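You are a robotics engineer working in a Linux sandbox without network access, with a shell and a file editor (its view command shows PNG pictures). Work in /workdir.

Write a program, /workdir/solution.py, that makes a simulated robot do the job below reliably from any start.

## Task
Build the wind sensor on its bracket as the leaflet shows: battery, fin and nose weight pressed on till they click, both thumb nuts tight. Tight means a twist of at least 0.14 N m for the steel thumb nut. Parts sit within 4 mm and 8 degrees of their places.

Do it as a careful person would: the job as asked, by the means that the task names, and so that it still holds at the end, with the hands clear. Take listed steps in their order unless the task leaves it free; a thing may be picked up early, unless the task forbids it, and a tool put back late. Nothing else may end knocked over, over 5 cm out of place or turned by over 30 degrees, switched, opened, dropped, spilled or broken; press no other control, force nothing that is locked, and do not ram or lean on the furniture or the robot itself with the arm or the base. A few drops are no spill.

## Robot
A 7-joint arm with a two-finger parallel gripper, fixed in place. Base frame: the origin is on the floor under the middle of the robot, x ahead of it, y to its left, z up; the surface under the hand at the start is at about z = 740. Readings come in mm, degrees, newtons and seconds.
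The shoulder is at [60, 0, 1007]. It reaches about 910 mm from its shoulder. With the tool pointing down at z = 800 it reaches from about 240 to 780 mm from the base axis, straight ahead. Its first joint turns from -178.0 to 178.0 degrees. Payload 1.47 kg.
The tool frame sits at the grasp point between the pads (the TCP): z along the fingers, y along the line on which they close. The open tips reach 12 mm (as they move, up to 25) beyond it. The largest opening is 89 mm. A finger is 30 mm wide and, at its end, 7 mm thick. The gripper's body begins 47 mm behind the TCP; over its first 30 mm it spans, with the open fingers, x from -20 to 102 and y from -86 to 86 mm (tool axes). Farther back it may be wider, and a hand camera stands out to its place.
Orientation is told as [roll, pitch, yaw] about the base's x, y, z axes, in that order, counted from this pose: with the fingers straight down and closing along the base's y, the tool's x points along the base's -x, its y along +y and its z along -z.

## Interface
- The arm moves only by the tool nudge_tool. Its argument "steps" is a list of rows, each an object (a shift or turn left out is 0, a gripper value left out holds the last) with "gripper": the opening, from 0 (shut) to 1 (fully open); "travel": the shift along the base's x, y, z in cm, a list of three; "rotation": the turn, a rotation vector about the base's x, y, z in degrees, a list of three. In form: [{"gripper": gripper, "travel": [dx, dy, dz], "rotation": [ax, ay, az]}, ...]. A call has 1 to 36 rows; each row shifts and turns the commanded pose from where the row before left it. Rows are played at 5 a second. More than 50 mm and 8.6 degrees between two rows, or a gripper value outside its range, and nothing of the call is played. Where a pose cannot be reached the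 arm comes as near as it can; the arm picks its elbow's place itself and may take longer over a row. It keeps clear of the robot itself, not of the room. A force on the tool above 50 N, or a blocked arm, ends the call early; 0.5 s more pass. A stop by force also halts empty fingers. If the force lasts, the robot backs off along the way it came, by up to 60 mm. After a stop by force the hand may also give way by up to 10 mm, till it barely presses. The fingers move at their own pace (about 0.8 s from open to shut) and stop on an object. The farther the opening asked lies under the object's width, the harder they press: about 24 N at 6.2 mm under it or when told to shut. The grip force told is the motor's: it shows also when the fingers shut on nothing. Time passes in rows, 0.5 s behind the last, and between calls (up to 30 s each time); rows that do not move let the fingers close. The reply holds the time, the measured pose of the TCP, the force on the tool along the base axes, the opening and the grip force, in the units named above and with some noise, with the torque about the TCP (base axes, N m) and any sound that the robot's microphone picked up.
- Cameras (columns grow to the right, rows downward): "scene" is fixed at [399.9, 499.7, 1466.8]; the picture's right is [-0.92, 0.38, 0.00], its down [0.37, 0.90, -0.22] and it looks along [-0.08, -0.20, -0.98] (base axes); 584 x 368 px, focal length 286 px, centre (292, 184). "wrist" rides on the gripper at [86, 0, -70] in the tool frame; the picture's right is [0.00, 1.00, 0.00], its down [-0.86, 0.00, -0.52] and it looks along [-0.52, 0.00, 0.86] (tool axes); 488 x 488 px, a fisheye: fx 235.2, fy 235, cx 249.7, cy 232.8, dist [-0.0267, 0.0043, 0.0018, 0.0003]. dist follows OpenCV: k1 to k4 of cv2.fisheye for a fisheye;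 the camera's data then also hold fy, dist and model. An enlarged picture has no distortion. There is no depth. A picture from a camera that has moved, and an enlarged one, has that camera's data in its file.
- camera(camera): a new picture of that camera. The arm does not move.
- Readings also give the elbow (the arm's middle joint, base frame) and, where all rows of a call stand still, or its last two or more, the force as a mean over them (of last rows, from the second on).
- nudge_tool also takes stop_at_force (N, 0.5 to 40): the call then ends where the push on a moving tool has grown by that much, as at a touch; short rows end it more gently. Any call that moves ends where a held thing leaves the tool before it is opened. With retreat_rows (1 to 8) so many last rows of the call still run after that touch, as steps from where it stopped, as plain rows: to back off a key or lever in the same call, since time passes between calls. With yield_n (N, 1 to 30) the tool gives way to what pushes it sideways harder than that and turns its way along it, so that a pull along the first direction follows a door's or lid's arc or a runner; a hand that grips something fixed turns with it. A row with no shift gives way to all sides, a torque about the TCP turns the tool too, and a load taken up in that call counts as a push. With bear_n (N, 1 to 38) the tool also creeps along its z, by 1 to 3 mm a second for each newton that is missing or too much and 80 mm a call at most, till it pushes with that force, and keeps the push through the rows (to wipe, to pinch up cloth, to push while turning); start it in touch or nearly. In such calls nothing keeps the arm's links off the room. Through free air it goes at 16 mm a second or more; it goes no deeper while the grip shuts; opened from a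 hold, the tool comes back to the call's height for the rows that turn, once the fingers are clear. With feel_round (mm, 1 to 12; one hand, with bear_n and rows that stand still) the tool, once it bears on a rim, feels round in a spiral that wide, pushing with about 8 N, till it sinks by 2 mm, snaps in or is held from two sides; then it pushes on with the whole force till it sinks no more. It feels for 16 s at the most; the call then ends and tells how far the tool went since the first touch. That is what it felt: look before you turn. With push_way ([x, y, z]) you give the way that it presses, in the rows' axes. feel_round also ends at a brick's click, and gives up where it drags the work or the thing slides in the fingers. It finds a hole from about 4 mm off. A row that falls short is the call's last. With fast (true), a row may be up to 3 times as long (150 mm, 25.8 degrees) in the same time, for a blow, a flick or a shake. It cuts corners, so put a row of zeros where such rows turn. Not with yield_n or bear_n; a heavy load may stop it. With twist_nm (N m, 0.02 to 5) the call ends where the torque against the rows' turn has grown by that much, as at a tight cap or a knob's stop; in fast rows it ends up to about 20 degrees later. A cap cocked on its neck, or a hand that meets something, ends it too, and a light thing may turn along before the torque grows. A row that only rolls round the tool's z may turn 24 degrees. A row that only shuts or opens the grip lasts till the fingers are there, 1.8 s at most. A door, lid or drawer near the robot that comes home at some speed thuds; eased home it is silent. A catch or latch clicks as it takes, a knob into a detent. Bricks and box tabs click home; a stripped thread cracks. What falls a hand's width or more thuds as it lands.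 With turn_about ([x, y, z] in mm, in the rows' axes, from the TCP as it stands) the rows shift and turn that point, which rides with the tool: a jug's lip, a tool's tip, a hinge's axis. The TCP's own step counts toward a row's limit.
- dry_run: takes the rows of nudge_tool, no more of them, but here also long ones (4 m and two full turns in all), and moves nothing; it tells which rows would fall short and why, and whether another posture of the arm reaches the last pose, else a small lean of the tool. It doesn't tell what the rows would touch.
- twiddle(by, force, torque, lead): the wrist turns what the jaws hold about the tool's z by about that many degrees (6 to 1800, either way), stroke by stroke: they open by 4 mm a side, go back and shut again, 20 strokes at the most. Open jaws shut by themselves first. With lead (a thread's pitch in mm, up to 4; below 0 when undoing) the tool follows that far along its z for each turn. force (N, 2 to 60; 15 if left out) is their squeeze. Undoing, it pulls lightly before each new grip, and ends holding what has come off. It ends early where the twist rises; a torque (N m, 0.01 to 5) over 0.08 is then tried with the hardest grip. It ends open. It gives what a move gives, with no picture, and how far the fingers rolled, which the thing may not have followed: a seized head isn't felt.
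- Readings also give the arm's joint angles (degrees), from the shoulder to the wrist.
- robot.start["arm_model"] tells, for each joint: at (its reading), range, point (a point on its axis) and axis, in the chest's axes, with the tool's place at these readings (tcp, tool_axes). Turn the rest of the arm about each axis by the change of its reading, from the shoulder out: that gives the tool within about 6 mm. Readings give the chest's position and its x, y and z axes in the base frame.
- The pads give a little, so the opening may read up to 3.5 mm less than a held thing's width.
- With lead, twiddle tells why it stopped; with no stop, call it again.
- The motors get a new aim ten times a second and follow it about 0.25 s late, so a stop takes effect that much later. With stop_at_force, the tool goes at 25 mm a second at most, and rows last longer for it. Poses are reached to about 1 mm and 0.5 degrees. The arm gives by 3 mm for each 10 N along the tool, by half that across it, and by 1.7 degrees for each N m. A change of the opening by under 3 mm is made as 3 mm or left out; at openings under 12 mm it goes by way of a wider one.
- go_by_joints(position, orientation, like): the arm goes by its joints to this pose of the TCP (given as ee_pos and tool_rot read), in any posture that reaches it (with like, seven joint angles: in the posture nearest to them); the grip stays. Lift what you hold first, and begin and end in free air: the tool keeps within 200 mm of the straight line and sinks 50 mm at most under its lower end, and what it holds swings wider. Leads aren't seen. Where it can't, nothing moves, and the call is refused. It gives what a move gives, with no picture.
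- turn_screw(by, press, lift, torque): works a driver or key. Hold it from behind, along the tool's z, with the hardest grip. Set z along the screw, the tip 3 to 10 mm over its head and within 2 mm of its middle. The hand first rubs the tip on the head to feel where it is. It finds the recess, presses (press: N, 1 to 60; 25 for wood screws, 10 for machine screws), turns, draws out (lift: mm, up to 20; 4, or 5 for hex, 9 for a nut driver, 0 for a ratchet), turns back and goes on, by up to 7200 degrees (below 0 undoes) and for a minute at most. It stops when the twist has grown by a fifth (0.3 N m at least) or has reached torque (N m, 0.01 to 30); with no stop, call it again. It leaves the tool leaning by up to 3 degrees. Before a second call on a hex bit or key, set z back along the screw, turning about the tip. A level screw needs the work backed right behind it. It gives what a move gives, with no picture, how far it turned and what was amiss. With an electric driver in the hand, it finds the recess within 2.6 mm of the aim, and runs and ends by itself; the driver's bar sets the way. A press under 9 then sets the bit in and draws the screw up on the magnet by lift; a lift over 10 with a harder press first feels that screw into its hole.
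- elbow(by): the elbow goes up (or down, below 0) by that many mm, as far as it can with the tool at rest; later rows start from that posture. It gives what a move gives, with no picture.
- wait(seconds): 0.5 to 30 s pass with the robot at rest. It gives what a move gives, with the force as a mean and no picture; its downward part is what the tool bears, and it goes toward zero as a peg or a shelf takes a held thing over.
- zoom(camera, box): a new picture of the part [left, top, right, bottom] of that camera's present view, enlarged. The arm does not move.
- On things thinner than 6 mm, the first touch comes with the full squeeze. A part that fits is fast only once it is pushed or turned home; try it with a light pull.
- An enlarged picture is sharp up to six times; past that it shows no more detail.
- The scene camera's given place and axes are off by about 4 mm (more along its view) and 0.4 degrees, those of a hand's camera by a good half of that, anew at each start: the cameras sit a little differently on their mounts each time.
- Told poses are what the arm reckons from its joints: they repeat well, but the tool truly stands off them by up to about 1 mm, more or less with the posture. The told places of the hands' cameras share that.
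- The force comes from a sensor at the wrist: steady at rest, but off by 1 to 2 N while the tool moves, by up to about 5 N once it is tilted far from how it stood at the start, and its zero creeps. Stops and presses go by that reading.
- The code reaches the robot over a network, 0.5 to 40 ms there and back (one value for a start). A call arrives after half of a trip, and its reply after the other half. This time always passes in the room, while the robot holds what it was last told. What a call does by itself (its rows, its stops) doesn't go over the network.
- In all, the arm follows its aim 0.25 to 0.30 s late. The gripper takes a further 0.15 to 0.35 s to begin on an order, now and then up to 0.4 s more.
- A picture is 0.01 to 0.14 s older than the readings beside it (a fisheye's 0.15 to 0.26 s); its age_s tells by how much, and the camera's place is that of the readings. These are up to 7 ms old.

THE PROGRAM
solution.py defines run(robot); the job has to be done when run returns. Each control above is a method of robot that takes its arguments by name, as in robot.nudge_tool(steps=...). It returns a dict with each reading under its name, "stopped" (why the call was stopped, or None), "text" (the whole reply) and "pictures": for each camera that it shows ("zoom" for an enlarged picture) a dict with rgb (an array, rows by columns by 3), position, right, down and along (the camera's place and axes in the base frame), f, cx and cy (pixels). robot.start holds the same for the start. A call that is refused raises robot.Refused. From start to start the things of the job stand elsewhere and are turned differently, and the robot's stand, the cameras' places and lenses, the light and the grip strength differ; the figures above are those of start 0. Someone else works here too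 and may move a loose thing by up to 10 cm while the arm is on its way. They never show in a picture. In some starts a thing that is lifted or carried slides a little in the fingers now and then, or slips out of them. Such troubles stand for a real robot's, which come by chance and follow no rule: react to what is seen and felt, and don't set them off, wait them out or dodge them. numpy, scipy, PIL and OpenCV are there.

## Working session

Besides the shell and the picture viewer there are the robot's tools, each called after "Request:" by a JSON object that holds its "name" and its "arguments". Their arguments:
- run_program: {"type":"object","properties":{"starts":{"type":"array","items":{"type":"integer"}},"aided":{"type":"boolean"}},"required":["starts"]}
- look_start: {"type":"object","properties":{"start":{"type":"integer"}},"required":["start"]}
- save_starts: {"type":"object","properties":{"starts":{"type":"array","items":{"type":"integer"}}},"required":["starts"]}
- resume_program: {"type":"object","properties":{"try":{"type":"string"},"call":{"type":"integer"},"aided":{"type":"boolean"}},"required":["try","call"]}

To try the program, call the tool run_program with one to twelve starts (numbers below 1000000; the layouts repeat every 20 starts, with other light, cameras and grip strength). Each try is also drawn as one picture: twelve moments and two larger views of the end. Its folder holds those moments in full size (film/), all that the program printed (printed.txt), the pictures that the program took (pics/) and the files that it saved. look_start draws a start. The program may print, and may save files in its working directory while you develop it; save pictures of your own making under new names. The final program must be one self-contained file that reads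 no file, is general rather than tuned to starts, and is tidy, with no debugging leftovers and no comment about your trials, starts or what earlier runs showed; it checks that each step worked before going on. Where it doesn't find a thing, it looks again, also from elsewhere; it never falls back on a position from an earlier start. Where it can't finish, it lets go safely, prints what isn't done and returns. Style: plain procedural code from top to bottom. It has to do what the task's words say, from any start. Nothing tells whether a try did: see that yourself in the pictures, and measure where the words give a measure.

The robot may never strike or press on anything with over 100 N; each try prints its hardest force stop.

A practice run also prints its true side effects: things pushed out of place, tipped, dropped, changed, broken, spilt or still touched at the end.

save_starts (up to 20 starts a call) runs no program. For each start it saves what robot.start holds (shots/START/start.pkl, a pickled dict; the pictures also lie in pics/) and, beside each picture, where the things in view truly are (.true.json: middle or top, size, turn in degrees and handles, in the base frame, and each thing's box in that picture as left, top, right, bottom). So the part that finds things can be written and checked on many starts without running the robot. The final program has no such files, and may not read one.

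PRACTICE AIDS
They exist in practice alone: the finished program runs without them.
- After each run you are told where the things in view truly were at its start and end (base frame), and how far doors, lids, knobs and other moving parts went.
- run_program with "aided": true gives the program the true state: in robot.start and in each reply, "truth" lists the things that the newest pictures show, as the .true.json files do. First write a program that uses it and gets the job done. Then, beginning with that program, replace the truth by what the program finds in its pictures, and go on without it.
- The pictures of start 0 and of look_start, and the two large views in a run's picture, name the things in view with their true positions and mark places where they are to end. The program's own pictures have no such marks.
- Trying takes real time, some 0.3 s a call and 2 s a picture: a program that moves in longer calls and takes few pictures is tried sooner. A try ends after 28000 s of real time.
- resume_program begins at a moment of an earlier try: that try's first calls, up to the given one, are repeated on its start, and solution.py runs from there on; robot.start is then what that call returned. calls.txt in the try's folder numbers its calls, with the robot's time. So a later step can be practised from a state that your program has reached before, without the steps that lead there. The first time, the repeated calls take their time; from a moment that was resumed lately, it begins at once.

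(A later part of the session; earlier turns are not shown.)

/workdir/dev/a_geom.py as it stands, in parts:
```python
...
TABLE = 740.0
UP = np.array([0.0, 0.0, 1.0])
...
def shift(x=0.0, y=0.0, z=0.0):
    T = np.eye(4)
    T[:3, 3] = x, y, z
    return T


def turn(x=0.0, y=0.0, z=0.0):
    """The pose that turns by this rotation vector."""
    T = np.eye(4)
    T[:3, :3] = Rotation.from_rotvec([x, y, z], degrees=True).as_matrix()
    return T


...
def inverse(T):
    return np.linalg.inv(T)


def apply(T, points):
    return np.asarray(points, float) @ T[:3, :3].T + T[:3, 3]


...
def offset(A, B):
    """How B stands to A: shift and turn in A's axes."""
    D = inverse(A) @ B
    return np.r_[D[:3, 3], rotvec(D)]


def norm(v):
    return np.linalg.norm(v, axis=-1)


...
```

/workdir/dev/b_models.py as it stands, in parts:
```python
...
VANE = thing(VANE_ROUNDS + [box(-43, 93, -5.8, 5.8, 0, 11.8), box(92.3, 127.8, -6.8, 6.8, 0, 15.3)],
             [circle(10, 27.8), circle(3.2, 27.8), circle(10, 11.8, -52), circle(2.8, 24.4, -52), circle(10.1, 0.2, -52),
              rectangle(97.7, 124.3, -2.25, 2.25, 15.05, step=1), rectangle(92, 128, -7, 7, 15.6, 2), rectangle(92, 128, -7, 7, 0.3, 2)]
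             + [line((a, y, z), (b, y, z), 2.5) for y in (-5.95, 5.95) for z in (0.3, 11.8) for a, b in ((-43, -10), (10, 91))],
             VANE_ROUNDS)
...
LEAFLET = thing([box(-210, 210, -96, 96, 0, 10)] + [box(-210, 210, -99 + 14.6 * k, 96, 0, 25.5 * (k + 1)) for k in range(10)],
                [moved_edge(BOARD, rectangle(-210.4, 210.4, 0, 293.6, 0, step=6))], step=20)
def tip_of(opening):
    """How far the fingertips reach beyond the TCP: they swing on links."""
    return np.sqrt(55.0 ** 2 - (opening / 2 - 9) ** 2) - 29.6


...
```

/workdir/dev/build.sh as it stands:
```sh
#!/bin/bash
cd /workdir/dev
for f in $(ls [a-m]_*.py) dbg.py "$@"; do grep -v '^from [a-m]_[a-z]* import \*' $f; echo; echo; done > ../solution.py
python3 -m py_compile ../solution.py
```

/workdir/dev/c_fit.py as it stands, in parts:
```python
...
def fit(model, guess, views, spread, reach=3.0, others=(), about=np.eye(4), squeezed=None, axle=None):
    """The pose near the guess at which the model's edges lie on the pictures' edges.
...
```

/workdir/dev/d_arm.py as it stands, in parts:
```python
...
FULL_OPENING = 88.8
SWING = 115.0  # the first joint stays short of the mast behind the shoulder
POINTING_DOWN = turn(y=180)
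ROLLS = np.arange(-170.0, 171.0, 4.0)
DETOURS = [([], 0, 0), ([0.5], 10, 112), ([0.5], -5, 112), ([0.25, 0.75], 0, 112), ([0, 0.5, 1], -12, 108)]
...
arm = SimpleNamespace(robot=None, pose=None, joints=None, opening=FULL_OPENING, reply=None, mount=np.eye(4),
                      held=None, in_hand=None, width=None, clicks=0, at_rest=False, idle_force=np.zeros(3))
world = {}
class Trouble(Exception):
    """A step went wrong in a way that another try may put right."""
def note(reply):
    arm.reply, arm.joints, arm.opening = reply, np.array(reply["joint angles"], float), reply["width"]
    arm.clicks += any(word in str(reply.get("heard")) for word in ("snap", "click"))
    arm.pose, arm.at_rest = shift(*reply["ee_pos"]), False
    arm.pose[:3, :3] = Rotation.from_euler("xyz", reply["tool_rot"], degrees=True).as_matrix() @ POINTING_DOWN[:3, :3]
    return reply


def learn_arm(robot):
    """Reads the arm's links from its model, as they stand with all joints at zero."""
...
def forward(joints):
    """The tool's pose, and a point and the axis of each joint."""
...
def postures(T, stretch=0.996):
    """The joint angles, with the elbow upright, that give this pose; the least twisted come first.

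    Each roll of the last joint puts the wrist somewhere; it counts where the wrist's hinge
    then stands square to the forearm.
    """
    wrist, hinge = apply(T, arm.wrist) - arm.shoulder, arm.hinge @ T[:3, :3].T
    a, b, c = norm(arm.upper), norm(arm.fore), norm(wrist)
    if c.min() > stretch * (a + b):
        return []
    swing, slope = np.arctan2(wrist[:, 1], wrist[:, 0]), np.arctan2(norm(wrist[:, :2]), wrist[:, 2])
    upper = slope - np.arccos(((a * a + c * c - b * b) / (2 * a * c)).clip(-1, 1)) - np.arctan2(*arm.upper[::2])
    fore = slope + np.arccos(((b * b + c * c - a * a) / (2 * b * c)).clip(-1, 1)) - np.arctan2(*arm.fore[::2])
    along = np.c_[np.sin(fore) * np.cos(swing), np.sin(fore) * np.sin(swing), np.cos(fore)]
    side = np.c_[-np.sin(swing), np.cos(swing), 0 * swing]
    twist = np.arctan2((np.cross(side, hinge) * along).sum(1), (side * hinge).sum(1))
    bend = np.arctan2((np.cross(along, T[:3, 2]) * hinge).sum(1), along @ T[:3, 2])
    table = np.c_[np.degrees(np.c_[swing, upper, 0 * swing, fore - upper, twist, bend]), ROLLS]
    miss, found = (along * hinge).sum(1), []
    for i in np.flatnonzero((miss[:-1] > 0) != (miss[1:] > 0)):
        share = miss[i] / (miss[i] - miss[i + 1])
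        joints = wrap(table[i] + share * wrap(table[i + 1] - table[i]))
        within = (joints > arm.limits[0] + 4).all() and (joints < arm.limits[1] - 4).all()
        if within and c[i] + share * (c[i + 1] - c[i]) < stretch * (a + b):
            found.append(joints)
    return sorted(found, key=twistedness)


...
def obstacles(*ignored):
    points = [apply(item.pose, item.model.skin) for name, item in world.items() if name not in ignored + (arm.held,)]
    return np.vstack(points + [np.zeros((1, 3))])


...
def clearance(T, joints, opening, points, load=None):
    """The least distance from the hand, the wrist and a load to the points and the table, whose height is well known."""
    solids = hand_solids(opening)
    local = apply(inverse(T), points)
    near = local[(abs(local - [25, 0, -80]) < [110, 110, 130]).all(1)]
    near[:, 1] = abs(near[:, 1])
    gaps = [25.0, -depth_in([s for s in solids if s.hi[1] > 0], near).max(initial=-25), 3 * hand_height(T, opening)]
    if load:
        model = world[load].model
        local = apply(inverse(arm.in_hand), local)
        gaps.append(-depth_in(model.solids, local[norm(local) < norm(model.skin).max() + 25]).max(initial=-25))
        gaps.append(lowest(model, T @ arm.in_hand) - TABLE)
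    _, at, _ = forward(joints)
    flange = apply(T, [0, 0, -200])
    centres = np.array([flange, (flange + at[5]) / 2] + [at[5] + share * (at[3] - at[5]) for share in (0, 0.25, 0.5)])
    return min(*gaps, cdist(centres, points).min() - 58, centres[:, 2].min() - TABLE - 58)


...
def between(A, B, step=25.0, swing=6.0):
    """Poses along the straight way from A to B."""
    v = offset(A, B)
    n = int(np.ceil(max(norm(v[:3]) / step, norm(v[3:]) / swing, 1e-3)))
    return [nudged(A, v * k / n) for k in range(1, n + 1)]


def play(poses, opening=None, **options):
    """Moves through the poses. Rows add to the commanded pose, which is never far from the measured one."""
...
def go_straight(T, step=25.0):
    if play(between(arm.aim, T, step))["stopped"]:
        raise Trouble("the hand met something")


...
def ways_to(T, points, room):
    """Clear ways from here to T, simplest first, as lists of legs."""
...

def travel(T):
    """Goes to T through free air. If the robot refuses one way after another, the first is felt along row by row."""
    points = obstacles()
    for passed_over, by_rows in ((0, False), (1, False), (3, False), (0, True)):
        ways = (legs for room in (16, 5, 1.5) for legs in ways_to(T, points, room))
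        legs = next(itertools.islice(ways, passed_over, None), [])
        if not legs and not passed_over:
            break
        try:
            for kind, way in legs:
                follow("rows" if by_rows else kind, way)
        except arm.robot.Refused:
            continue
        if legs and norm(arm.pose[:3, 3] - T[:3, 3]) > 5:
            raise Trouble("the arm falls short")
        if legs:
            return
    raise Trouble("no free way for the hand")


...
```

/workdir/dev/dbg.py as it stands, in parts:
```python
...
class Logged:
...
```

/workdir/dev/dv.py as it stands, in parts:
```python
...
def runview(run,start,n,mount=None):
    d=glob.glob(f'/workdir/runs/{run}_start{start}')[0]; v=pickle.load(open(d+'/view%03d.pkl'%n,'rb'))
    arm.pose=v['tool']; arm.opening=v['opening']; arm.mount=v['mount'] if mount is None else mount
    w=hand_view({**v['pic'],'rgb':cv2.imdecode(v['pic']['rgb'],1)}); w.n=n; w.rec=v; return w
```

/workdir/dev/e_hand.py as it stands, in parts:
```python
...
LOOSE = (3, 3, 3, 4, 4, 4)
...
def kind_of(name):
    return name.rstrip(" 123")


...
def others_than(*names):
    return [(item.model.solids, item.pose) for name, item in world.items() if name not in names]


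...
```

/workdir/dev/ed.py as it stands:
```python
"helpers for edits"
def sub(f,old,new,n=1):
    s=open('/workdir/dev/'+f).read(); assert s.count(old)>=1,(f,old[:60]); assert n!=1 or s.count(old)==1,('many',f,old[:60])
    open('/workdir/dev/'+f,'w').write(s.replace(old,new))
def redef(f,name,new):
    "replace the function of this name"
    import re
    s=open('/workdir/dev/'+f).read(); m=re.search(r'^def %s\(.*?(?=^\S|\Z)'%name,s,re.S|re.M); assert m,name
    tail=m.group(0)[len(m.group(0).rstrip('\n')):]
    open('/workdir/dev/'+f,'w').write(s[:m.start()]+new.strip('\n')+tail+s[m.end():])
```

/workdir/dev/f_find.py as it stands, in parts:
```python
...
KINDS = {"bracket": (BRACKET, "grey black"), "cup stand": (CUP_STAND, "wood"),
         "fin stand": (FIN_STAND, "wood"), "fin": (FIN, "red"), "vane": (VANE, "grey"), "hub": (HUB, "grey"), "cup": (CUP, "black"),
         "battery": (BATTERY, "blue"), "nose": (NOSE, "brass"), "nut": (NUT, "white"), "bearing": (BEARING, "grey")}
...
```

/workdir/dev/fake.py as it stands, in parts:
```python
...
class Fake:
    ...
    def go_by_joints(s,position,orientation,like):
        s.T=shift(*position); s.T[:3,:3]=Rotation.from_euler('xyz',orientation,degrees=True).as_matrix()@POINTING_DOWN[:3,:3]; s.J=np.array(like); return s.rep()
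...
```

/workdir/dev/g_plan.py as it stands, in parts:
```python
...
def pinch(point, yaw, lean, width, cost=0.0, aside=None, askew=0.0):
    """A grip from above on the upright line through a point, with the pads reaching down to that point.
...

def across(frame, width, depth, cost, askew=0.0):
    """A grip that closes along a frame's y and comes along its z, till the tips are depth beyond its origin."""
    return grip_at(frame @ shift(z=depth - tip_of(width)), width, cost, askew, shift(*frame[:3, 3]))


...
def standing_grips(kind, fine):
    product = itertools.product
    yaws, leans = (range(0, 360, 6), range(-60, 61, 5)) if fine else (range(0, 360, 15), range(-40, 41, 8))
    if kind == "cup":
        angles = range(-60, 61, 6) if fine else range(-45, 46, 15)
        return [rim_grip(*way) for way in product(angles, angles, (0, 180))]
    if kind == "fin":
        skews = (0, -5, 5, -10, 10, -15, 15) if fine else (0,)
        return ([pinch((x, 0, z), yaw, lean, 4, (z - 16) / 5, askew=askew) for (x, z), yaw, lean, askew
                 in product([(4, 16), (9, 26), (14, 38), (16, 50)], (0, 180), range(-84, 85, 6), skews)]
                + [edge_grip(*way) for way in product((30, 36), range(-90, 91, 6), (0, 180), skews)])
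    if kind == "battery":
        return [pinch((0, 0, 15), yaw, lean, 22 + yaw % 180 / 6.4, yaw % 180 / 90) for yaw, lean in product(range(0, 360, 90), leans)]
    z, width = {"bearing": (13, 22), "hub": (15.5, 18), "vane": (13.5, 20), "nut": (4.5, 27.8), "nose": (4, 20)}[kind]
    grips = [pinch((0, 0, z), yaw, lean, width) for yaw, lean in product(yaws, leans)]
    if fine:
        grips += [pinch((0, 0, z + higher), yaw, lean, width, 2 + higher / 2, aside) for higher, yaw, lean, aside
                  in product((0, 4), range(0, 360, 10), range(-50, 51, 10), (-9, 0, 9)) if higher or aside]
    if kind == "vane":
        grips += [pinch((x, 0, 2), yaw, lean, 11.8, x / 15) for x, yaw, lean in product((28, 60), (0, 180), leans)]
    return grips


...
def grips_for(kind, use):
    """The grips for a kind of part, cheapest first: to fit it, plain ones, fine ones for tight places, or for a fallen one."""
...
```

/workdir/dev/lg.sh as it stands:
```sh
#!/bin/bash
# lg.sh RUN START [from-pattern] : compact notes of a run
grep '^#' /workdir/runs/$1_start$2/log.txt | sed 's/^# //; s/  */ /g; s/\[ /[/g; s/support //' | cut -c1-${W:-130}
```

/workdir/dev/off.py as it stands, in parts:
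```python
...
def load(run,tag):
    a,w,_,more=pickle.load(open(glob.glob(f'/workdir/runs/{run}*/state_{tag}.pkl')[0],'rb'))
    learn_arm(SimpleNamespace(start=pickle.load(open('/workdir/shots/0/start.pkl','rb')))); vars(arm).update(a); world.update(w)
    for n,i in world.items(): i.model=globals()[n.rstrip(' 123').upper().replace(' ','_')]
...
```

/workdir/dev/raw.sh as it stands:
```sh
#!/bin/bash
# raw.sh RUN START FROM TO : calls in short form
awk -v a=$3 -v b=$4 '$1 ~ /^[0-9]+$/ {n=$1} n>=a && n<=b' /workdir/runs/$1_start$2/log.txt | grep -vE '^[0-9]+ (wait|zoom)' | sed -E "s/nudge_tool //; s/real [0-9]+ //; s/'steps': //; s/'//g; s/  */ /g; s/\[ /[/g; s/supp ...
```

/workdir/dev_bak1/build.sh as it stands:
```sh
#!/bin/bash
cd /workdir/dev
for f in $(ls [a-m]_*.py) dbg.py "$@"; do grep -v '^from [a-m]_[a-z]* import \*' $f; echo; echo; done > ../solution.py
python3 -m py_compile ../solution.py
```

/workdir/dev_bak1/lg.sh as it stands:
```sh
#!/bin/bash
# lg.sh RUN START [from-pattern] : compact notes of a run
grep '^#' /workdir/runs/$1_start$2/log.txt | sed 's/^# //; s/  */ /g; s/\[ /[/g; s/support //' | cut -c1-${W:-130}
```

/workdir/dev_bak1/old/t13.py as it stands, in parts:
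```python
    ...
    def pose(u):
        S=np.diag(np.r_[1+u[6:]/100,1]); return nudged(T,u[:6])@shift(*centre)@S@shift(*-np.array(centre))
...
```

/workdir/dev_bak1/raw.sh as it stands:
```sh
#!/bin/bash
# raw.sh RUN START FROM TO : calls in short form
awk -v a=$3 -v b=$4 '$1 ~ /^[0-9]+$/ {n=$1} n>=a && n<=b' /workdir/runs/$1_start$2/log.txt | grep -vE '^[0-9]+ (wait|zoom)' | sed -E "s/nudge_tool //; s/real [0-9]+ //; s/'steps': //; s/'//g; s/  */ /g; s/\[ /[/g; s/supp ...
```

View /workdir/pics/vw.png

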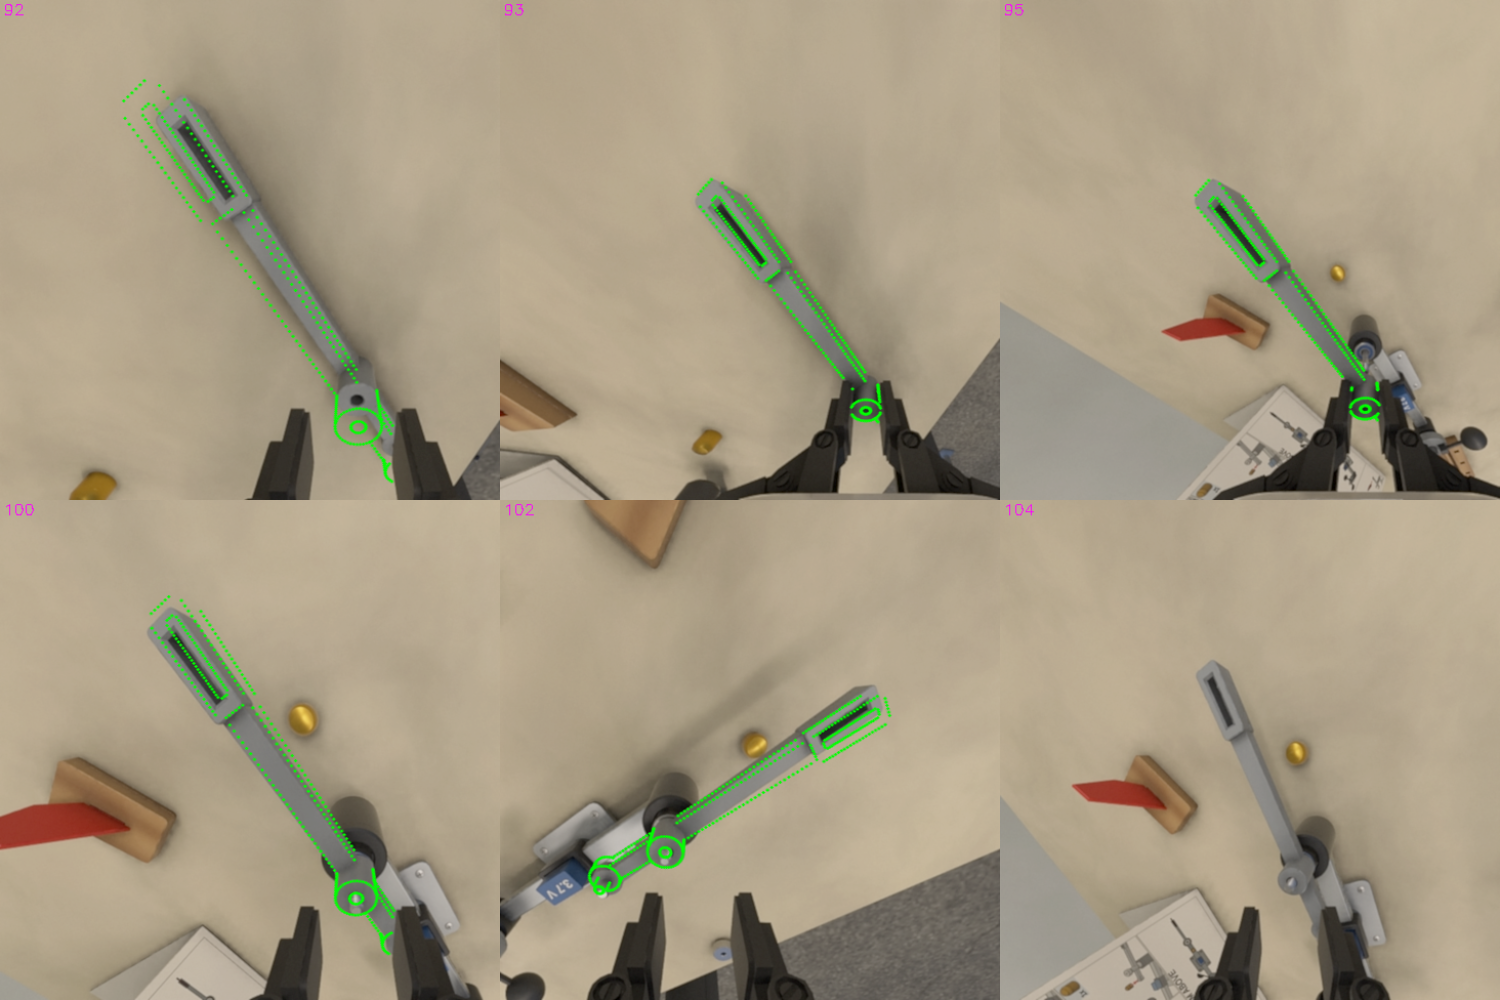

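```bash
cd /workdir/dev; cat sw.py; cat > t5.py <<'E'
from off import *
import h_job,g_plan,f_find,e_hand,d_arm
from h_job import *
for m in (h_job,g_plan,f_find,e_hand,d_arm): m.say=print
def setw(run,s,n):
    v=dv.runview(run,s,n); world.clear()
    for k,T in v.rec['world'].items(): world[k]=SimpleNamespace(model=LEAFLET if k=='leaflet' else KINDS[kind_of(k)][0],pose=T,base=None)
    return v
learn_arm(SimpleNamespace(start=pickle.load(open('/workdir/shots/13/start.pkl','rb'))))
if __name__=='__main__':
  for n in (100,102,104):
    v=setw('034',13,n)
    print([ (t['tilt'],t['yaw'],t['centre'],t['foot_top_z']) for t in v.rec['truth'] if 'vane' in t['name']])
    T0=world['vane'].pose
    for p in range(0,8):
        g=T0@shift(z=14)@turn(y=p)@shift(z=-14)
        f=fit(VANE,g,[v],LOOSE,3,others_than('vane'))
        print(n,p,offset(T0,f.pose),'%.2f'%f.support,f.count)
E
python3 t5.py
```

```text
"sw.py RUN START n kinds: coarse search in a saved wide view"
from off import *
from h_job import *
def setworld(run,s,n):
    v=dv.runview(run,s,n); world.clear()
    for k,T in v.rec['world'].items(): world[k]=SimpleNamespace(model=LEAFLET if k=='leaflet' else KINDS[kind_of(k)][0],pose=T,base=None)
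    return v
if __name__=='__main__':
  run,s=sys.argv[1],int(sys.argv[2]); ims=[]
  for n in eval(sys.argv[3]):
    v=setworld(run,s,n)
    if v.fisheye is None: continue
    chart=table_map(v)
    if chart is None: print(n,'no chart'); continue
    for kind in sys.argv[4].split(','):
        for k in (sys.argv[5].split(',') if len(sys.argv)>5 else []): world.pop(k,None)
        free=chart.top & chart.shown & ~covered(chart, world.values(), 4)
        r=coarse_poses(chart,kind,KINDS[kind][0].rests[0],free)
        print(n,kind,chart.eye,r and (round(r[0][0],2),r[0][1][:3,3],yaw_of(r[0][1])))
        im=np.stack([likeness(chart,KINDS[kind][1])*free,free*.3,chart.bare*.3],-1); ims.append((im[::-1]*255).astype(np.uint8))
  sheet(ims[:8],4,'vw')
[(2, -43.0, [745.0, 133.0, 855.0], [837.0, 873.0])]
100 0 [-0.34 -0.71  0.34 -0.4   2.63  0.32] 0.40 358
100 1 [-0.34 -0.73  0.38 -0.41  2.67  0.31] 0.40 358
100 2 [-0.33 -0.74  0.41 -0.41  2.71  0.29] 0.40 358
100 3 [-0.33 -0.74  0.45 -0.39  2.77  0.3 ] 0.41 358
100 4 [-0.44 -1.26  2.24  0.07  6.2   1.37] 0.40 357
100 5 [-0.39 -1.2   2.48  0.37  6.6   1.45] 0.40 355
100 6 [-1.79 -0.81  0.74 -0.37  6.49  1.42] 0.41 353
100 7 [-1.77 -0.81  0.79 -0.33  6.54  1.43] 0.41 352
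[(2, -43.0, [745.0, 133.0, 855.0], [837.0, 873.0])]
102 0 [-0.18  1.07  0.1   3.04  2.19 -0.74] 0.37 433
102 1 [-0.71 -2.35 -0.19 -2.38  1.33  0.84] 0.46 430
102 2 [-0.71 -2.35 -0.19 -2.38  1.34  0.83] 0.46 430
102 3 [-0.71 -2.35 -0.19 -2.41  1.35  0.83] 0.47 430
102 4 [-1.19 -1.13 -1.65  0.05  2.78  2.05] 0.84 430
102 5 [-1.18 -1.12 -1.65  0.05  2.79  2.05] 0.84 430
102 6 [-2.04 -1.47 -2.82  0.48  3.54  1.79] 0.82 427
102 7 [-2.04 -1.47 -2.82  0.47  3.54  1.79] 0.83 428
[(2, -43.0, [745.0, 133.0, 855.0], [837.0, 873.0])]
104 0 [-0.04 -2.22  1.55 -2.63  2.96  0.65] 0.49 357
104 1 [-0.05 -2.24  1.56 -2.67  2.96  0.65] 0.49 357
104 2 [-0.04 -2.25  1.6  -2.66  2.99  0.66] 0.49 357
104 3 [-0.04 -2.24  1.61 -2.63  3.01  0.66] 0.49 357
104 4 [-0.04 -2.26  1.65 -2.65  3.04  0.68] 0.49 357
104 5 [-1.41 -1.4  -0.5  -2.47  4.09  1.1 ] 0.49 355
104 6 [-1.4  -1.42 -0.44 -2.48  4.15  1.12] 0.50 355
104 7 [-0.9  -1.83 -0.81  1.1   8.3   0.8 ] 0.34 355
```

```bash
cd /workdir/runs; for d in 029_* 031_* 032_* 033_* 034_*; do echo $d $(grep -c 'left the tool' $d/log.txt) $(grep -c thud $d/log.txt) $(grep -c REFUSED $d/log.txt) $(grep -c TROUBLE $d/log.txt); done; python3 -c "
import pickle;s=pickle.load(open('/workdir/shots/0/start.pkl','rb'));print(s['arm_model']['range'])"; cd ../dev; ./lg.sh 034 5 | grep -v pick_out | tail -50
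```

```text
029_start0 0 0 0 2
029_start1 0 0 0 2
029_start2 0 0 0 4
029_start4 2 1 0 6
031_start10 0 0 0 8
031_start3 0 0 0 8
031_start4 0 0 0 8
031_start5 0 0 0 8
032_start4 0 0 0 0
033_start3 0 0 4 0
034_start10 0 0 0 8
034_start13 0 0 4 8
034_start3 0 0 1 0
034_start5 4 1 5 2
[[-175.0, 175.0], [-116.0, 118.0], [-175.0, 175.0], [-3.0, 181.0], [-175.0, 175.0], [-95.0, 178.0], [-175.0, 175.0]]
sits cup 3 [0.2 0.64 0.15] 1.8931003264424608
checkpoint 5 188
plan cup 2 2.500624304278281 1.0 -105 [0. 0. 0.]
swing hub -105 cup 3 3.4835900810649947
measure hub 63 [-0.2 0.39 -0.42 1.31 -0.92 -0.27] 0.93 519
measure hub 64 [-1.12 0.2 0.12 -0.07 0.04 -1.55] 0.89 522
measure cup 2 65 [1.4 1.74 0.47 0.48 -0.06 -2.81] 1.00 324
measure cup 2 66 [0.17 0.87 -0.16 0.64 -0. -0.49] 0.98 335
measure cup 2 67 [-0.02 0.25 -0.06 0.05 -0.12 -0.31] 0.97 334
measure hub 68 [0.75 -0.48 0.29 -0.75 0.54 0.34] 0.87 414
measure cup 2 69 [0.01 0.03 0. 0.01 0. 0.03] 0.98 333
felt [0.06 0.04 -1.18 -0.2 0.01 -0.06] [-0.1 -0.2 0.4]
measure hub 70 [0.5 0.76 -0.2 0.46 -0.63 -3.25] 0.77 435
measure cup 2 71 [0.17 1.19 -0.25 -1.21 3.17 3.95] 1.00 275
sits cup 2 [0.17 1.19 -0.25] 3.392418749084174
checkpoint 6 231
plan cup 1 3.7843969203059693 1.0 -75 [0. 0. 0.]
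swing hub -75 cup 3 3.0250522390655297
measure hub 72 [-0.56 0.1 -0.5 0.08 0.85 1.13] 0.88 481
measure hub 73 [-0.72 0.02 -0.08 -0.07 -0.51 -0.54] 0.91 447
measure cup 1 74 [1.25 0.64 1.54 -0.05 -0.22 -0.42] 0.99 380
measure cup 1 75 [0.17 -0.06 0.18 -0.51 0.24 0.16] 0.97 340
REFUSED go_by_joints it found no way there; nothing moved {'position': [506.3991707784746, 363.58368305875797, 1044.0256163504935]
TROUBLE stopped on the way (stopped in row 4: the held thing left the tool; the commanded pose is now the measured one)
measure hub 77 [0.54 -0.5 0.27 0.15 -0.64 -1.74] 0.86 610
measure hub 79 [-0.18 -0.33 0.14 0.01 0.51 0.58] 0.88 497
review cup 1 78 [0.57 0.85 9.5 6.25 -1.43 0.12] 0.26669192
examine cup 1 83 1 0.93 655 [419.13 399.21 745.92] [0.2 -0.98 0. ]
examine cup 1 83 2 0.64 539 [408.3 407.3 746.87] [0.11 0.99 -0.03]
aside cup 1 6.949048052141069 2.0 [-15. -25.98 0. ] [247.98 498.19 748.61] 89.99999999999999
measure cup 1 85 [0.55 -0.45 0.55 -0.21 0.02 -0.03] 0.97 356
measure cup 1 86 [-0.91 -0.33 0.01 1.04 -0.46 0.1 ] 0.97 313
REFUSED go_by_joints it found no way there; nothing moved {'position': [255.30250869219765, 459.5516957326961, 790.8224481634018],
measure cup 1 87 [-0.31 0.95 -1.71 11.21 -3.02 -1.9 ] 0.98 319
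measure cup 1 88 [-0.33 0.96 -0.04 0.29 0.01 -0.93] 0.98 345
plan cup 1 2.9369134992728156 1.0 0 [0. 0. 0.]
measure cup 1 89 [-0.51 -0.14 -0.17 -0.55 -0.3 0.2 ] 0.96 322
measure cup 1 90 [-0.32 0.14 0.09 1.19 -0.25 -0.29] 0.97 344
TROUBLE stopped on the way (the held thing left the tool; the commanded pose is now the measured one)
measure hub 92 [0.23 0.47 -0.08 -0.05 -0.44 -0.55] 0.83 629
measure hub 94 [-0.22 -0.21 -0.14 0.14 0.27 0.51] 0.88 485
review cup 1 93 [0.74 0.42 9.43 8.84 -0.56 1.74] 0.2638035
examine cup 1 98 1 0.94 707 [392.57 348.13 746.47] [0.2 -0.98 0. ]
examine cup 1 98 2 0.53 534 [404.55 354.45 747.18] [0.08 1. -0.04]
plan cup 1 2.7155547890583804 0.0 0 [0. 0. 0.]
measure cup 1 100 [-0.12 0.22 0.12 -0.18 0.16 -0.11] 0.96 379
measure cup 1 101 [-0.06 -0.22 0.27 1.12 -0.24 0.06] 0.97 362
REFUSED go_by_joints it found no way there; nothing moved {'position': [504.515767347591, 358.32321992373386, 854.4121404289148], 
REFUSED go_by_joints it found no way there; nothing moved {'position': [504.51070219249414, 358.3266625436885, 904.3850872703875],
REFUSED go_by_joints it found no way there; nothing moved {'position': [504.51160413239836, 358.3063197925072, 964.4008332726256],
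```

```bash
cd /workdir/dev; python3 rf.py 029 031 033 034; ./raw.sh 034 5 245 262 | cut -c1-260
```

```text
033_start3 [ 69.  15.   4. 134. 120.   8.  48.] [ 87.   0.   0. 141.  96. -16. -75.] [ 11.   0. 312. 307. 113.]
033_start3 [ 66.   6.   9. 139.  96.   6.  74.] [ 80.   8.   0. 154.  31. -24. -13.] [ 40.  13. 312. 312.   9.]
033_start3 [ 66.   6.   9. 139.  96.   6.  74.] [ 87.   0.   0. 141.  96. -16. -75.] [  4.   0. 312. 307.  62.]
033_start3 [ 65.  -3.   9. 144.  67.   8. 103.] [ 80.   8.   0. 154.  31. -24. -13.] [ 23.   0. 312. 312.  48.]
034_start13 [ 22.  23.  -2. 119. -17.  35.  78.] [ 18.  -1.   0. 135. 145.  50. -67.] [ 95.   0. 387. 375. 266.]
034_start13 [ -7.  10.  -1. 112.  -0.  47.  -0.] [-56. -47.   0. 153.  -0.  54.   0.] [ 69.   0. 260. 260. 427.]
034_start13 [ -7.  10.  -1. 112.  -0.  47.  -0.] [-56. -47.   0. 148.  -0.  59.   0.] [ 71.   0. 270. 270. 434.]
034_start13 [ -7.   8.  -1. 109.   0.  52.  -1.] [-56. -47.   0. 148.  -0.  59.   0.] [ 69.   0. 270. 270. 428.]
034_start3 [ 44.  53.   5.  36.   7.  89. -80.] [  64.   35.    0.  113.  -90.   90. -122.] [ 89.  22. 419. 361. 208.]
034_start5 [ 52.  63.   4.  37.  21.  67. -64.] [  60.    8.    0.  127. -108.   73. -132.] [ 95.  26. 428. 378. 335.]
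034_start5 [-59.  12. 118. 123. 147. -25.  30.] [ 72.  52.   0.  71. -10.  97. -15.] [309.   5. 332. 317. 251.]
034_start5 [ 52.  12.  -7. 122. -13.  49. 114.] [  56.   30.    0.  133. -131.   77. -103.] [110.  26. 371. 360.  96.]
034_start5 [ 52.  12.  -7. 122. -13.  49. 114.] [  56.   21.    0.  135. -130.   73. -108.] [102.  13. 370. 358. 111.]
034_start5 [ 52.  12.  -7. 122. -13.  49. 114.] [  55.   11.    0.  137. -128.   67. -115.] [ 90.   2. 372. 357. 150.]
accepted 1021 max [163.  40. 649. 421. 845.] min [  0.   0. 210. 230.   0.]
max joint change [120.  81. 114. 101. 166. 110. 240.]
[ -59.  -47.    0.   31. -155.  -26. -155.] [ 97.  71. 118. 167. 158. 122. 160.]
[72. 49.  1. 68. -9. 54. 34.] [ 26.  14.   0. 132. 158.  57. -77.] [120.   8. 427. 387. 471.]
[ 22.  12.  -0. 114. -13.  50.  74.] [ 17.  10.   0. 138. 148.  61. -75.] [141.  31. 389. 369. 115.]
[29. 51. -0. 54. -9. 68. 53.] [ 17.  10.   0. 137. 148.  60. -73.] [143.  18. 396. 370. 143.]
[ 60.  11.   5. 126.   2.  40. -26.] [  47.   16.    0.  142. -155.   68.   81.] [126.  27. 358. 358. 274.]
[48. 24. -0. 97.  0. 60. 80.] [ 52.  13.   0. 126. 157.   0.  24.] [139.   0. 361. 350.  87.]
[ 23.  12.   1. 140. 156.  64. -79.] [35. 38.  0. 73.  3. 71. 77.] [153.  10. 388. 365.  79.]
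[ 13.  19.   0. 144. 149.  73. -82.] [  29.   27.    0.   80.    3.   74. -105.] [152.   0. 355. 348. 118.]
[ 16.   8.  -2. 145. 145.  66. -75.] [29. 28.  0. 88.  0. 64.  0.] [133.  21. 359. 346.  70.]
# measure hub 73 [-0.72 0.02 -0.08 -0.07 -0.51 -0.54] 0.91 447
246 {(1,[0.0,0.0,0.0],[0.0,0.0,0.0])} [540.1,453.7,883.6] [0.5,-2.7,-138.9] [0.5,-0.4,0.2] [0.07,0.08,-0.02] 52.9 0.0 [49.0,46.5,-9.5,62.9,6.7,74.0,-0.9] {mean force: [0.5,-0.44,0.16]} 
247 {(2,[-0.17,0.06,25.83],[-0.08,-0.07,0.2])} [540.3,453.8,910.3] [0.5,-2.7,-138.9] [0.8,-0.5,0.4] [0.09,0.13,0.0] 52.9 0.1 [48.7,45.8,-9.4,59.6,6.4,77.7,-0.6]  
248 go_by_joints {position: [460.39,647.06,812.78],orientation: [-0.02,25.97,-69.0],} [460.4,646.9,812.5] [0.0,26.0,-69.0] [0.6,-0.3,0.7] [0.0,0.08,0.02] 52.9 0.0 [51.5,62.5,2.7,52.2,24.5,53.7,-71.1]  
# measure cup 1 74 [1.25 0.64 1.54 -0.05 -0.22 -0.42] 0.99 380
251 {(1,[-3.86,5.12,-10.97],[0.44,0.09,0.21])} [456.9,651.9,801.9] [0.0,26.6,-68.7] [0.7,-0.3,1.0] [-0.02,0.09,0.03] 52.9 0.0 [51.7,64.0,3.3,51.3,24.7,53.0,-71.6]  
252 {(8,[-4.48,11.62,-25.08],[-0.0,-0.0,-0.0]),stop_at_force: 6} [451.8,664.6,776.2] [-0.1,26.5,-68.7] [0.9,-0.4,0.8] [0.01,0.11,0.04] 52.9 0.0 [52.6,69.6,3.6,45.4,24.0,52.9,-70.5]  
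253 {(1,[0.0,0.0,0.0],[0.0,0.0,0.0])} [451.9,664.5,776.5] [-0.1,26.5,-68.7] [0.6,-0.2,0.9] [-0.04,0.08,0.03] 38.1 28.0 [52.6,69.6,3.6,45.4,24.0,52.9,-70.4] {mean force: [0.65,-0.14,1.02]} 
254 {(3,[-0.0,-0.0,20.0],[0.0,0.0,0.0])} [452.1,664.3,796.0] [-0.1,26.5,-68.7] [0.6,-0.1,0.6] [-0.04,0.07,0.02] 38.1 28.0 [52.6,67.6,3.5,45.8,23.6,54.4,-69.7]  
# measure cup 1 75 [0.17 -0.06 0.18 -0.51 0.24 0.16] 0.97 340
257 {(5,[0.15,0.38,109.58],[0.03,0.17,0.13])} [451.9,664.5,907.1] [-0.1,26.5,-68.7] [0.6,-0.1,0.7] [-0.04,0.08,0.03] 38.1 28.0 [52.2,62.8,3.5,36.9,20.9,67.1,-63.9]  
# REFUSED go_by_joints it found no way there; nothing moved {position: [506.3991707784746,363.58368305875797,1044.0256163504935],orientation: [-90.48973338530304,0.5135718433037355,84.4503255077088],like: [59.9439913210023,8.42122
258 {(6,[23.28,-59.32,128.47],[0.0,0.0,-0.0])} [466.8,626.6,990.0] [0.1,26.6,-68.7] [0.6,-0.1,1.0] [-0.04,0.07,0.02] 0.0 13.6 [48.7,54.1,4.0,39.0,20.5,74.3,-64.0] {heard: thud,stopped: stopped in row 4: the held thing left the too
# TROUBLE stopped on the way (stopped in row 4: the held thing left the tool; the commanded pose is now the measured one)
261 {(1,[0.0,0.0,0.0],[0.0,0.0,0.0])} [466.7,626.5,989.8] [0.0,26.6,-68.7] [0.5,-0.2,0.8] [-0.02,0.06,0.02] 50.0 0.1 [48.7,54.0,4.0,39.1,20.5,74.3,-64.0] {mean force: [0.51,-0.16,0.81]} 
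262 {(5,[6.44,-16.71,35.77],[0.0,0.0,0.0]),stop_at_force: 15} [473.1,609.5,1026.6] [0.1,26.6,-68.7] [0.8,-0.1,0.7] [-0.04,0.09,0.04] 50.0 0.0 [47.2,53.3,4.4,34.3,20.0,79.9,-63.2]  
```

```bash
cd /workdir/dev; cat > x3.py <<'E'
def run(robot):
    learn_arm(robot); arm.robot=Logged(robot)
    def go(j,like=True):
        T=forward(np.array(j,float))[0]
        angles = Rotation.from_matrix((T @ inverse(POINTING_DOWN))[:3, :3]).as_euler("xyz", degrees=True)
        t=arm.reply['time_s']
        try:
            note(arm.robot.go_by_joints(position=T[:3, 3].tolist(), orientation=angles.tolist(), **({'like':list(map(float,j))} if like else {})))
            print('  ok',np.round(j),np.round(arm.joints),'%.1f'%(arm.reply['time_s']-t)); return True
        except robot.Refused as e:
            print('  NO',np.round(j),str(e)[:80]); return False
    home=[-20,0,0,110,0,70,0]
    go(home)
    pairs=[([52,12,-7,122,-13,49,114],[55,11,0,137,-128,67,-115]),([52,50,4,45,21,67,-64],[60,8,0,127,-108,73,-132]),([22,23,-2,119,-17,35,78],[18,-1,0,135,145,50,-67]),([44,45,5,45,7,89,-80],[64,25,0,113,-90,90,-122]),([66,6,9,139,96,6,74],[80,0,0,150,31,-24,-13])]
    for a,b in pairs:
        a,b=np.array(a,float),np.array(b,float); d=-20-a[0]; a[0]+=d; b[0]+=d
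        print('pair'); go(a)
        if not go(b):
            for s in (.5,1): 
                if not go(a+s*(b-a)): go(a+(s-.25)*(b-a)); go(a+(s-.1)*(b-a)); go(a+s*(b-a))
        print(' back'); go(a) or (go((a+b)/2),go(a)); go(home)
E
./build.sh x3.py
```

```text
(no output)
```

Request:
{"name": "run_program", "arguments": {"starts": [5], "aided": true}}

```text
start 5: the program ran to its end; ended at 60 s after 21 calls; force stops 0; side effects: none; picture: runs/035_start5/film.png
truly, at the start (base frame, mm): bearing middle [508.0, 503.0, 751.0], turned 29.0 degrees; bearing middle [578.0, 555.0, 751.0], turned -51.0 degrees; rotor hub middle [224.0, 526.0, 754.0], turned 145.0 degrees; wind cup middle [402.0, 307.0, 748.0], turned 174.0 degrees; wind cup middle [455.0, 656.0, 748.0], turned 111.0 degrees; wind cup middle [451.0, 378.0, 748.0], turned 144.0 degrees; vane arm middle [651.0, 241.0, 754.0], turned 59.0 degrees; tail fin middle [911.0, 210.0, 787.0], turned -42.0 degrees; nose weight middle [559.0, 96.0, 751.0], turned 62.0 degrees; sensor battery middle [655.0, 72.0, 756.0], turned -148.0 degrees; steel thumb nut middle [532.0, 167.0, 748.0], turned 5.0 degrees; steel thumb nut middle [578.0, 276.0, 748.0], turned 48.0 degrees
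truly, at the end (base frame, mm): bearing middle [508.0, 503.0, 751.0], turned 29.0 degrees; bearing middle [578.0, 555.0, 751.0], turned -51.0 degrees; rotor hub middle [224.0, 526.0, 754.0], turned 145.0 degrees; wind cup middle [402.0, 307.0, 748.0], turned 174.0 degrees; wind cup middle [455.0, 656.0, 748.0], turned 111.0 degrees; wind cup middle [451.0, 378.0, 748.0], turned 144.0 degrees; vane arm middle [651.0, 241.0, 754.0], turned 59.0 degrees; tail fin middle [911.0, 210.0, 787.0], turned -42.0 degrees; nose weight middle [559.0, 96.0, 751.0], turned 62.0 degrees; sensor battery middle [655.0, 72.0, 756.0], turned -148.0 degrees; steel thumb nut middle [532.0, 167.0, 748.0], turned 5.0 degrees; steel thumb nut middle [578.0, 276.0, 748.0], turned 48.0 degrees
  ok [-20   0   0 110   0  70   0] [-11.   0.  -9. 110.  -0.  70.   0.] 3.5
pair
  ok [-20.  12.  -7. 122. -13.  49. 114.] [-16.  12. -11. 122. -12.  49. 113.] 2.9
  ok [ -17.   11.    0.  137. -128.   67. -115.] [ -15.   11.   -2.  137. -128.   67. -115.] 5.3
 back
  ok [-20.  12.  -7. 122. -13.  49. 114.] [-20.  12.  -7. 122. -13.  49. 114.] 5.2
  ok [-20   0   0 110   0  70   0] [-22.   0.   2. 110.   0.  70.   0.] 2.9
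pair
  ok [-20.  50.   4.  45.  21.  67. -64.] [-20.  50.   5.  44.  20.  67. -64.] 2.1
  ok [ -12.    8.    0.  127. -108.   73. -132.] [ -10.    8.   -2.  127. -108.   73. -132.] 3.2
 back
  ok [-20.  50.   4.  45.  21.  67. -64.] [-21.  50.   6.  45.  19.  67. -63.] 3.3
  ok [-20   0   0 110   0  70   0] [-19.  -0.  -1. 110.   0.  70.  -0.] 2.0
pair
  ok [-20.  23.  -2. 119. -17.  35.  78.] [-19.  23.  -3. 119. -16.  35.  77.] 2.3
  ok [-24.  -1.   0. 135. 145.  50. -67.] [-24.  -1.  -0. 135. 145.  50. -67.] 3.9
 back
  ok [-20.  23.  -2. 119. -17.  35.  78.] [-20.  23.  -2. 119. -17.  35.  78.] 3.9
  ok [-20   0   0 110   0  70   0] [-22.  -0.   2. 110.   0.  70.  -0.] 2.3
pair
  ok [-20.  45.   5.  45.   7.  89. -80.] [-20.  45.   6.  45.   7.  89. -80.] 2.3
  ok [   0.   25.    0.  113.  -90.   90. -122.] [   2.   25.   -2.  113.  -90.   89. -122.] 2.7
 back
  ok [-20.  45.   5.  45.   7.  89. -80.] [-20.  45.   6.  45.   6.  89. -80.] 2.6
  ok [-20   0   0 110   0  70   0] [-18.   0.  -2. 110.   0.  70.  -0.] 2.3
pair
  NO [-20.   6.   9. 139.  96.   6.  74.] it found no way there; nothing moved
  ok [ -6.   0.   0. 150.  31. -24. -13.] [-11.  -0.   5. 150.  30. -24. -13.] 2.6
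 back
  ok [-20.   6.   9. 139.  96.   6.  74.] [-14.   6.   3. 139.  96.   7.  74.] 2.5
  ok [-20   0   0 110   0  70   0] [-18.   0.  -2. 110.   0.  70.  -0.] 2.6
```

```bash
cd /workdir/dev; ./raw.sh 034 5 296 325 | cut -c1-250 | sed -E 's/\[-?[0-9.]+,-?[0-9.]+,-?[0-9.]+\] ([0-9.]+ [0-9.]+ \[)/\1/'
```

```text
296 go_by_joints {position: [531.84,409.85,1119.05],orientation: [-30.76,37.35,-168.83],} [531.6,410.7,1119.1] [-30.7,37.4,-168.9] [0.7,-0.1,1.6] 37.4 26.2 [28.1,0.0,11.4,112.0,28.5,24.8,-3.6]  
297 go_by_joints {position: [255.3,459.55,790.82],orientation: [-1.21,-40.58,-89.74],} [255.5,459.6,791.4] [-1.1,-40.5,-89.9] [0.4,-1.6,-1.1] 37.4 25.4 [71.4,51.7,1.3,71.0,-11.3,96.6,-14.4]  
# measure cup 1 87 [-0.31 0.95 -1.71 11.21 -3.02 -1.9 ] 0.98 319
300 {(2,[3.17,-1.81,-8.14],[1.92,10.47,-5.01])} [258.2,458.6,783.5] [-14.5,-38.2,-86.3] [0.4,-1.4,-1.3] 37.4 25.6 [65.4,54.7,3.8,66.9,-4.6,98.9,-19.0]  
301 {(9,[0.14,-0.43,-13.42],[-0.0,0.0,0.0]),stop_at_force: 3} [258.4,457.9,772.7] [-14.6,-38.2,-86.3] [0.4,-1.5,-0.6] 37.4 25.7 [65.3,55.6,3.8,67.2,-4.6,97.8,-18.9] {stopped: stopped in row 9: the force on the to
302 {(1,[0.0,0.0,0.0],[0.0,0.0,0.0])} [258.4,458.0,772.8] [-14.6,-38.2,-86.3] [0.0,-1.4,-0.8] 49.6 0.1 [65.3,55.6,3.8,67.2,-4.6,97.8,-18.9] {mean force: [0.17,-1.49,-0.81]} 
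303 {(5,[8.52,24.54,30.42],[0.0,-0.0,-0.0]),stop_at_force: 15} [266.4,482.3,802.7] [-14.5,-38.2,-86.3] [0.2,-1.6,-1.4] 49.6 0.1 [66.0,60.8,3.8,52.6,-4.7,107.2,-19.3]  
# measure cup 1 88 [-0.33 0.96 -0.04 0.29 0.01 -0.93] 0.98 345
# plan cup 1 2.9369134992728156 1.0 0 [0. 0. 0.]
306 {(1,[0.0,0.0,0.0],[0.0,0.0,0.0])} [266.5,482.1,802.7] [-14.6,-38.2,-86.3] [0.2,-1.6,-1.4] 52.9 0.1 [66.0,60.8,3.8,52.6,-4.7,107.2,-19.3] {mean force: [0.27,-1.63,-1.41]} 
307 go_by_joints {position: [254.46,444.53,818.81],orientation: [0.29,3.56,-89.94],} [254.7,445.0,819.1] [0.2,3.6,-89.7] [0.2,-0.5,0.4] 52.9 0.1 [62.1,13.7,3.9,127.5,0.7,35.4,-24.9]  
# measure cup 1 89 [-0.51 -0.14 -0.17 -0.55 -0.3 0.2 ] 0.96 322
310 {(1,[0.7,1.14,-12.18],[0.22,0.6,0.18])} [255.3,445.9,806.8] [-0.1,4.0,-89.7] [0.2,-0.3,0.3] 52.9 0.1 [61.7,15.3,4.2,127.8,1.2,33.4,-25.6]  
311 {(8,[-0.16,1.84,-27.94],[-0.0,0.0,-0.0]),stop_at_force: 6} [255.3,447.3,778.6] [-0.5,3.7,-89.7] [0.3,-0.5,0.5] 52.9 0.1 [61.5,19.5,4.4,127.6,1.2,29.8,-25.7]  
312 {(1,[0.0,0.0,0.0],[0.0,0.0,0.0])} [255.4,447.3,779.0] [-0.5,3.8,-89.7] [0.2,-0.5,0.5] 38.1 28.1 [61.4,19.4,4.4,127.7,1.2,29.7,-25.8] {mean force: [0.31,-0.62,0.58]} 
313 {(3,[0.0,-0.0,20.0],[0.0,-0.0,-0.0])} [255.3,447.6,799.1] [-0.5,3.8,-89.7] [0.4,-0.4,0.4] 38.1 26.9 [61.2,16.7,4.7,127.3,1.3,32.8,-25.7]  
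# measure cup 1 90 [-0.32 0.14 0.09 1.19 -0.25 -0.29] 0.97 344
316 {(3,[0.4,0.19,50.31],[0.02,0.19,0.1])} [255.3,447.2,849.3] [-0.5,3.8,-89.8] [0.2,-0.6,0.4] 38.1 27.6 [60.5,10.6,5.3,125.7,1.6,40.5,-25.7]  
317 go_by_joints {position: [506.75,352.67,905.02],orientation: [88.48,0.39,-66.2],} [419.5,295.6,833.8] [38.6,3.5,-98.2] [0.9,-2.4,1.3] 10.0 2.4 [49.6,5.3,-3.7,141.4,-79.0,28.8,35.9] {stopped: the held thing left
# TROUBLE stopped on the way (the held thing left the tool; the commanded pose is now the measured one)
320 {(1,[0.0,0.0,0.0],[0.0,0.0,0.0])} [418.9,296.8,833.9] [38.4,3.4,-97.9] [0.2,-0.7,0.8] 49.6 0.0 [49.7,5.2,-3.7,141.4,-78.7,28.7,35.3] {mean force: [0.2,-0.7,0.8]} 
321 {(5,[-24.97,1.67,31.2],[-0.0,0.0,0.0]),stop_at_force: 15} [393.3,298.0,864.8] [38.4,3.4,-97.9] [0.0,-0.6,0.8] 49.6 0.1 [51.3,-2.4,-1.4,145.1,-70.3,32.2,29.2]  
322 go_by_joints {position: [511.2,361.44,915.94],orientation: [-0.0,-0.0,-141.3],} [511.5,361.4,916.0] [0.0,0.1,-141.3] [0.4,-0.3,0.6] 49.6 0.1 [37.3,23.1,1.7,95.0,-0.8,61.8,0.5]  
# measure hub 92 [0.23 0.47 -0.08 -0.05 -0.44 -0.55] 0.83 629
```

```bash
cd /workdir/dev; cat > p1.py <<'E'
from ed import *
sub('d_arm.py','''SWING = 115.0  # the first joint stays short of the mast behind the shoulder
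''','''SWING = 115.0  # the first joint stays short of the mast behind the shoulder
MAST = np.array([-105.0, 168.0])
''')
sub('d_arm.py','''        within = (joints > arm.limits[0] + 4).all() and (joints < arm.limits[1] - 4).all()
''','''        within = (joints > arm.limits[0] + 4).all() and (joints < arm.limits[1] - 4).all() and abs(joints[5]) > 12
''')
sub('d_arm.py','''    """The joint angles, with the elbow upright, that give this pose; the least twisted come first.
''','''    """The joint angles, with the elbow upright and the wrist bent, that give this pose; the least twisted come first.
''')
sub('d_arm.py','''centres[:, 2].min() - TABLE - 58)
''','''centres[:, 2].min() - TABLE - 58, norm(at[3, :2] - MAST) - 100)
''')
redef('d_arm.py','follow','''
def follow(kind, way, halvings=2):
    """Goes along one leg. What the robot refuses to take by its joints is taken in halves, or felt along row by row."""
    T, joints = way[-1]
    if abs(offset(way[0][0], T)).max() < 0.01:
        return
    if kind == "straight":
        return go_straight(T)
    angles = Rotation.from_matrix((T @ inverse(POINTING_DOWN))[:3, :3]).as_euler("xyz", degrees=True)
    try:
        reply = note(arm.robot.go_by_joints(position=T[:3, 3].tolist(), orientation=angles.tolist(), like=joints.tolist()))
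        arm.aim = arm.pose if reply["stopped"] else T
    except arm.robot.Refused:
        if halvings and len(way) > 6:
            half = max(range(len(way) // 3, 2 * len(way) // 3 + 1), key=lambda i: abs(way[i][1][5]))
            follow(kind, way[:half + 1], halvings - 1)
            return follow(kind, way[half:], halvings - 1)
        reply = play([pose for (A, _), (B, _) in zip(way, way[1:]) for pose in between(A, B)], stop_at_force=15)
    if reply["stopped"]:
        raise Trouble(f"stopped on the way ({reply['stopped']})")
''')
redef('d_arm.py','travel','''
def travel(T):
    """Goes to T through free air."""
    points = obstacles()
    legs = next((legs for room in (16, 5, 1.5) for legs in ways_to(T, points, room)), None)
    if legs is None:
        raise Trouble("no free way for the hand")
    for kind, way in legs:
        follow(kind, way)
    if norm(arm.pose[:3, 3] - T[:3, 3]) > 5:
        raise Trouble("the arm falls short")
''')
sub('g_plan.py','''def across(frame''','''def bite(grip, top):
    """How much of a part's upright middle line, up to this height, lies well between the pads."""
    points = apply(inverse(grip.shut), np.arange(0, top, 0.5)[:, None] * UP)
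    return 0.5 * ((abs(points[:, 0]) < 13) & (points[:, 2] < tip_of(grip.width) - 0.5)).sum()


def across(frame''')
sub('g_plan.py','''    z, width = {"bearing": (13, 22), "hub": (15.5, 18), "vane": (13.5, 20), "nut": (4.5, 27.8), "nose": (4, 20)}[kind]
    grips = [pinch((0, 0, z), yaw, lean, width) for yaw, lean in product(yaws, leans)]
    if fine:
        grips += [pinch((0, 0, z + higher), yaw, lean, width, 2 + higher / 2, aside) for higher, yaw, lean, aside
                  in product((0, 4), range(0, 360, 10), range(-50, 51, 10), (-9, 0, 9)) if higher or aside]
''','''    heights, top, width = {"bearing": ((13, 7, 2), 21, 22), "hub": ((15.5, 19), 28, 18), "vane": ((13.5, 18), 28, 20),
                           "nut": ((4.5, 1, 9), 15.5, 27.8), "nose": ((4, 1, 8), 15.5, 20)}[kind]
    grips = [pinch((0, 0, heights[0]), yaw, lean, width) for yaw, lean in product(yaws, leans)]
    if fine:
        grips += [pinch((0, 0, z), yaw, lean, width, 2 + heights.index(z), aside) for z, yaw, lean, aside
                  in product(heights, range(0, 360, 10), range(-50, 51, 10), (-9, 0, 9))]
    grips = [grip for grip in grips if bite(grip, top) >= 3]
''')
E
python3 p1.py; python3 - <<'E'
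import sys; sys.path.insert(0,'/workdir/dev')
from g_plan import *
for k,top in dict(bearing=21,hub=28,vane=28,nut=15.5,nose=15.5).items():
    z,w={"bearing": (13, 22), "hub": (15.5, 18), "vane": (13.5, 20), "nut": (4.5, 27.8), "nose": (4, 20)}[k]
    print(k,[bite(pinch((0,0,z),0,l,w),top) for l in range(0,61,8)],len(grips_for(k,'fine')),len(grips_for(k,'plain')))
E
```

```text
bearing [np.float64(7.0), np.float64(5.5), np.float64(4.5), np.float64(4.5), np.float64(4.0), np.float64(3.0), np.float64(2.5), np.float64(2.0)] 3624 264
hub [np.float64(11.5), np.float64(10.0), np.float64(9.0), np.float64(9.0), np.float64(8.5), np.float64(7.5), np.float64(7.0), np.float64(6.5)] 3012 264
vane [np.float64(13.5), np.float64(12.0), np.float64(11.0), np.float64(11.0), np.float64(10.5), np.float64(9.5), np.float64(9.0), np.float64(8.5)] 3184 308
nut [np.float64(10.0), np.float64(8.5), np.float64(7.5), np.float64(7.5), np.float64(7.0), np.float64(6.0), np.float64(5.5), np.float64(5.0)] 3408 264
nose [np.float64(10.5), np.float64(9.0), np.float64(8.0), np.float64(8.0), np.float64(7.5), np.float64(6.5), np.float64(6.0), np.float64(5.5)] 3552 264
```

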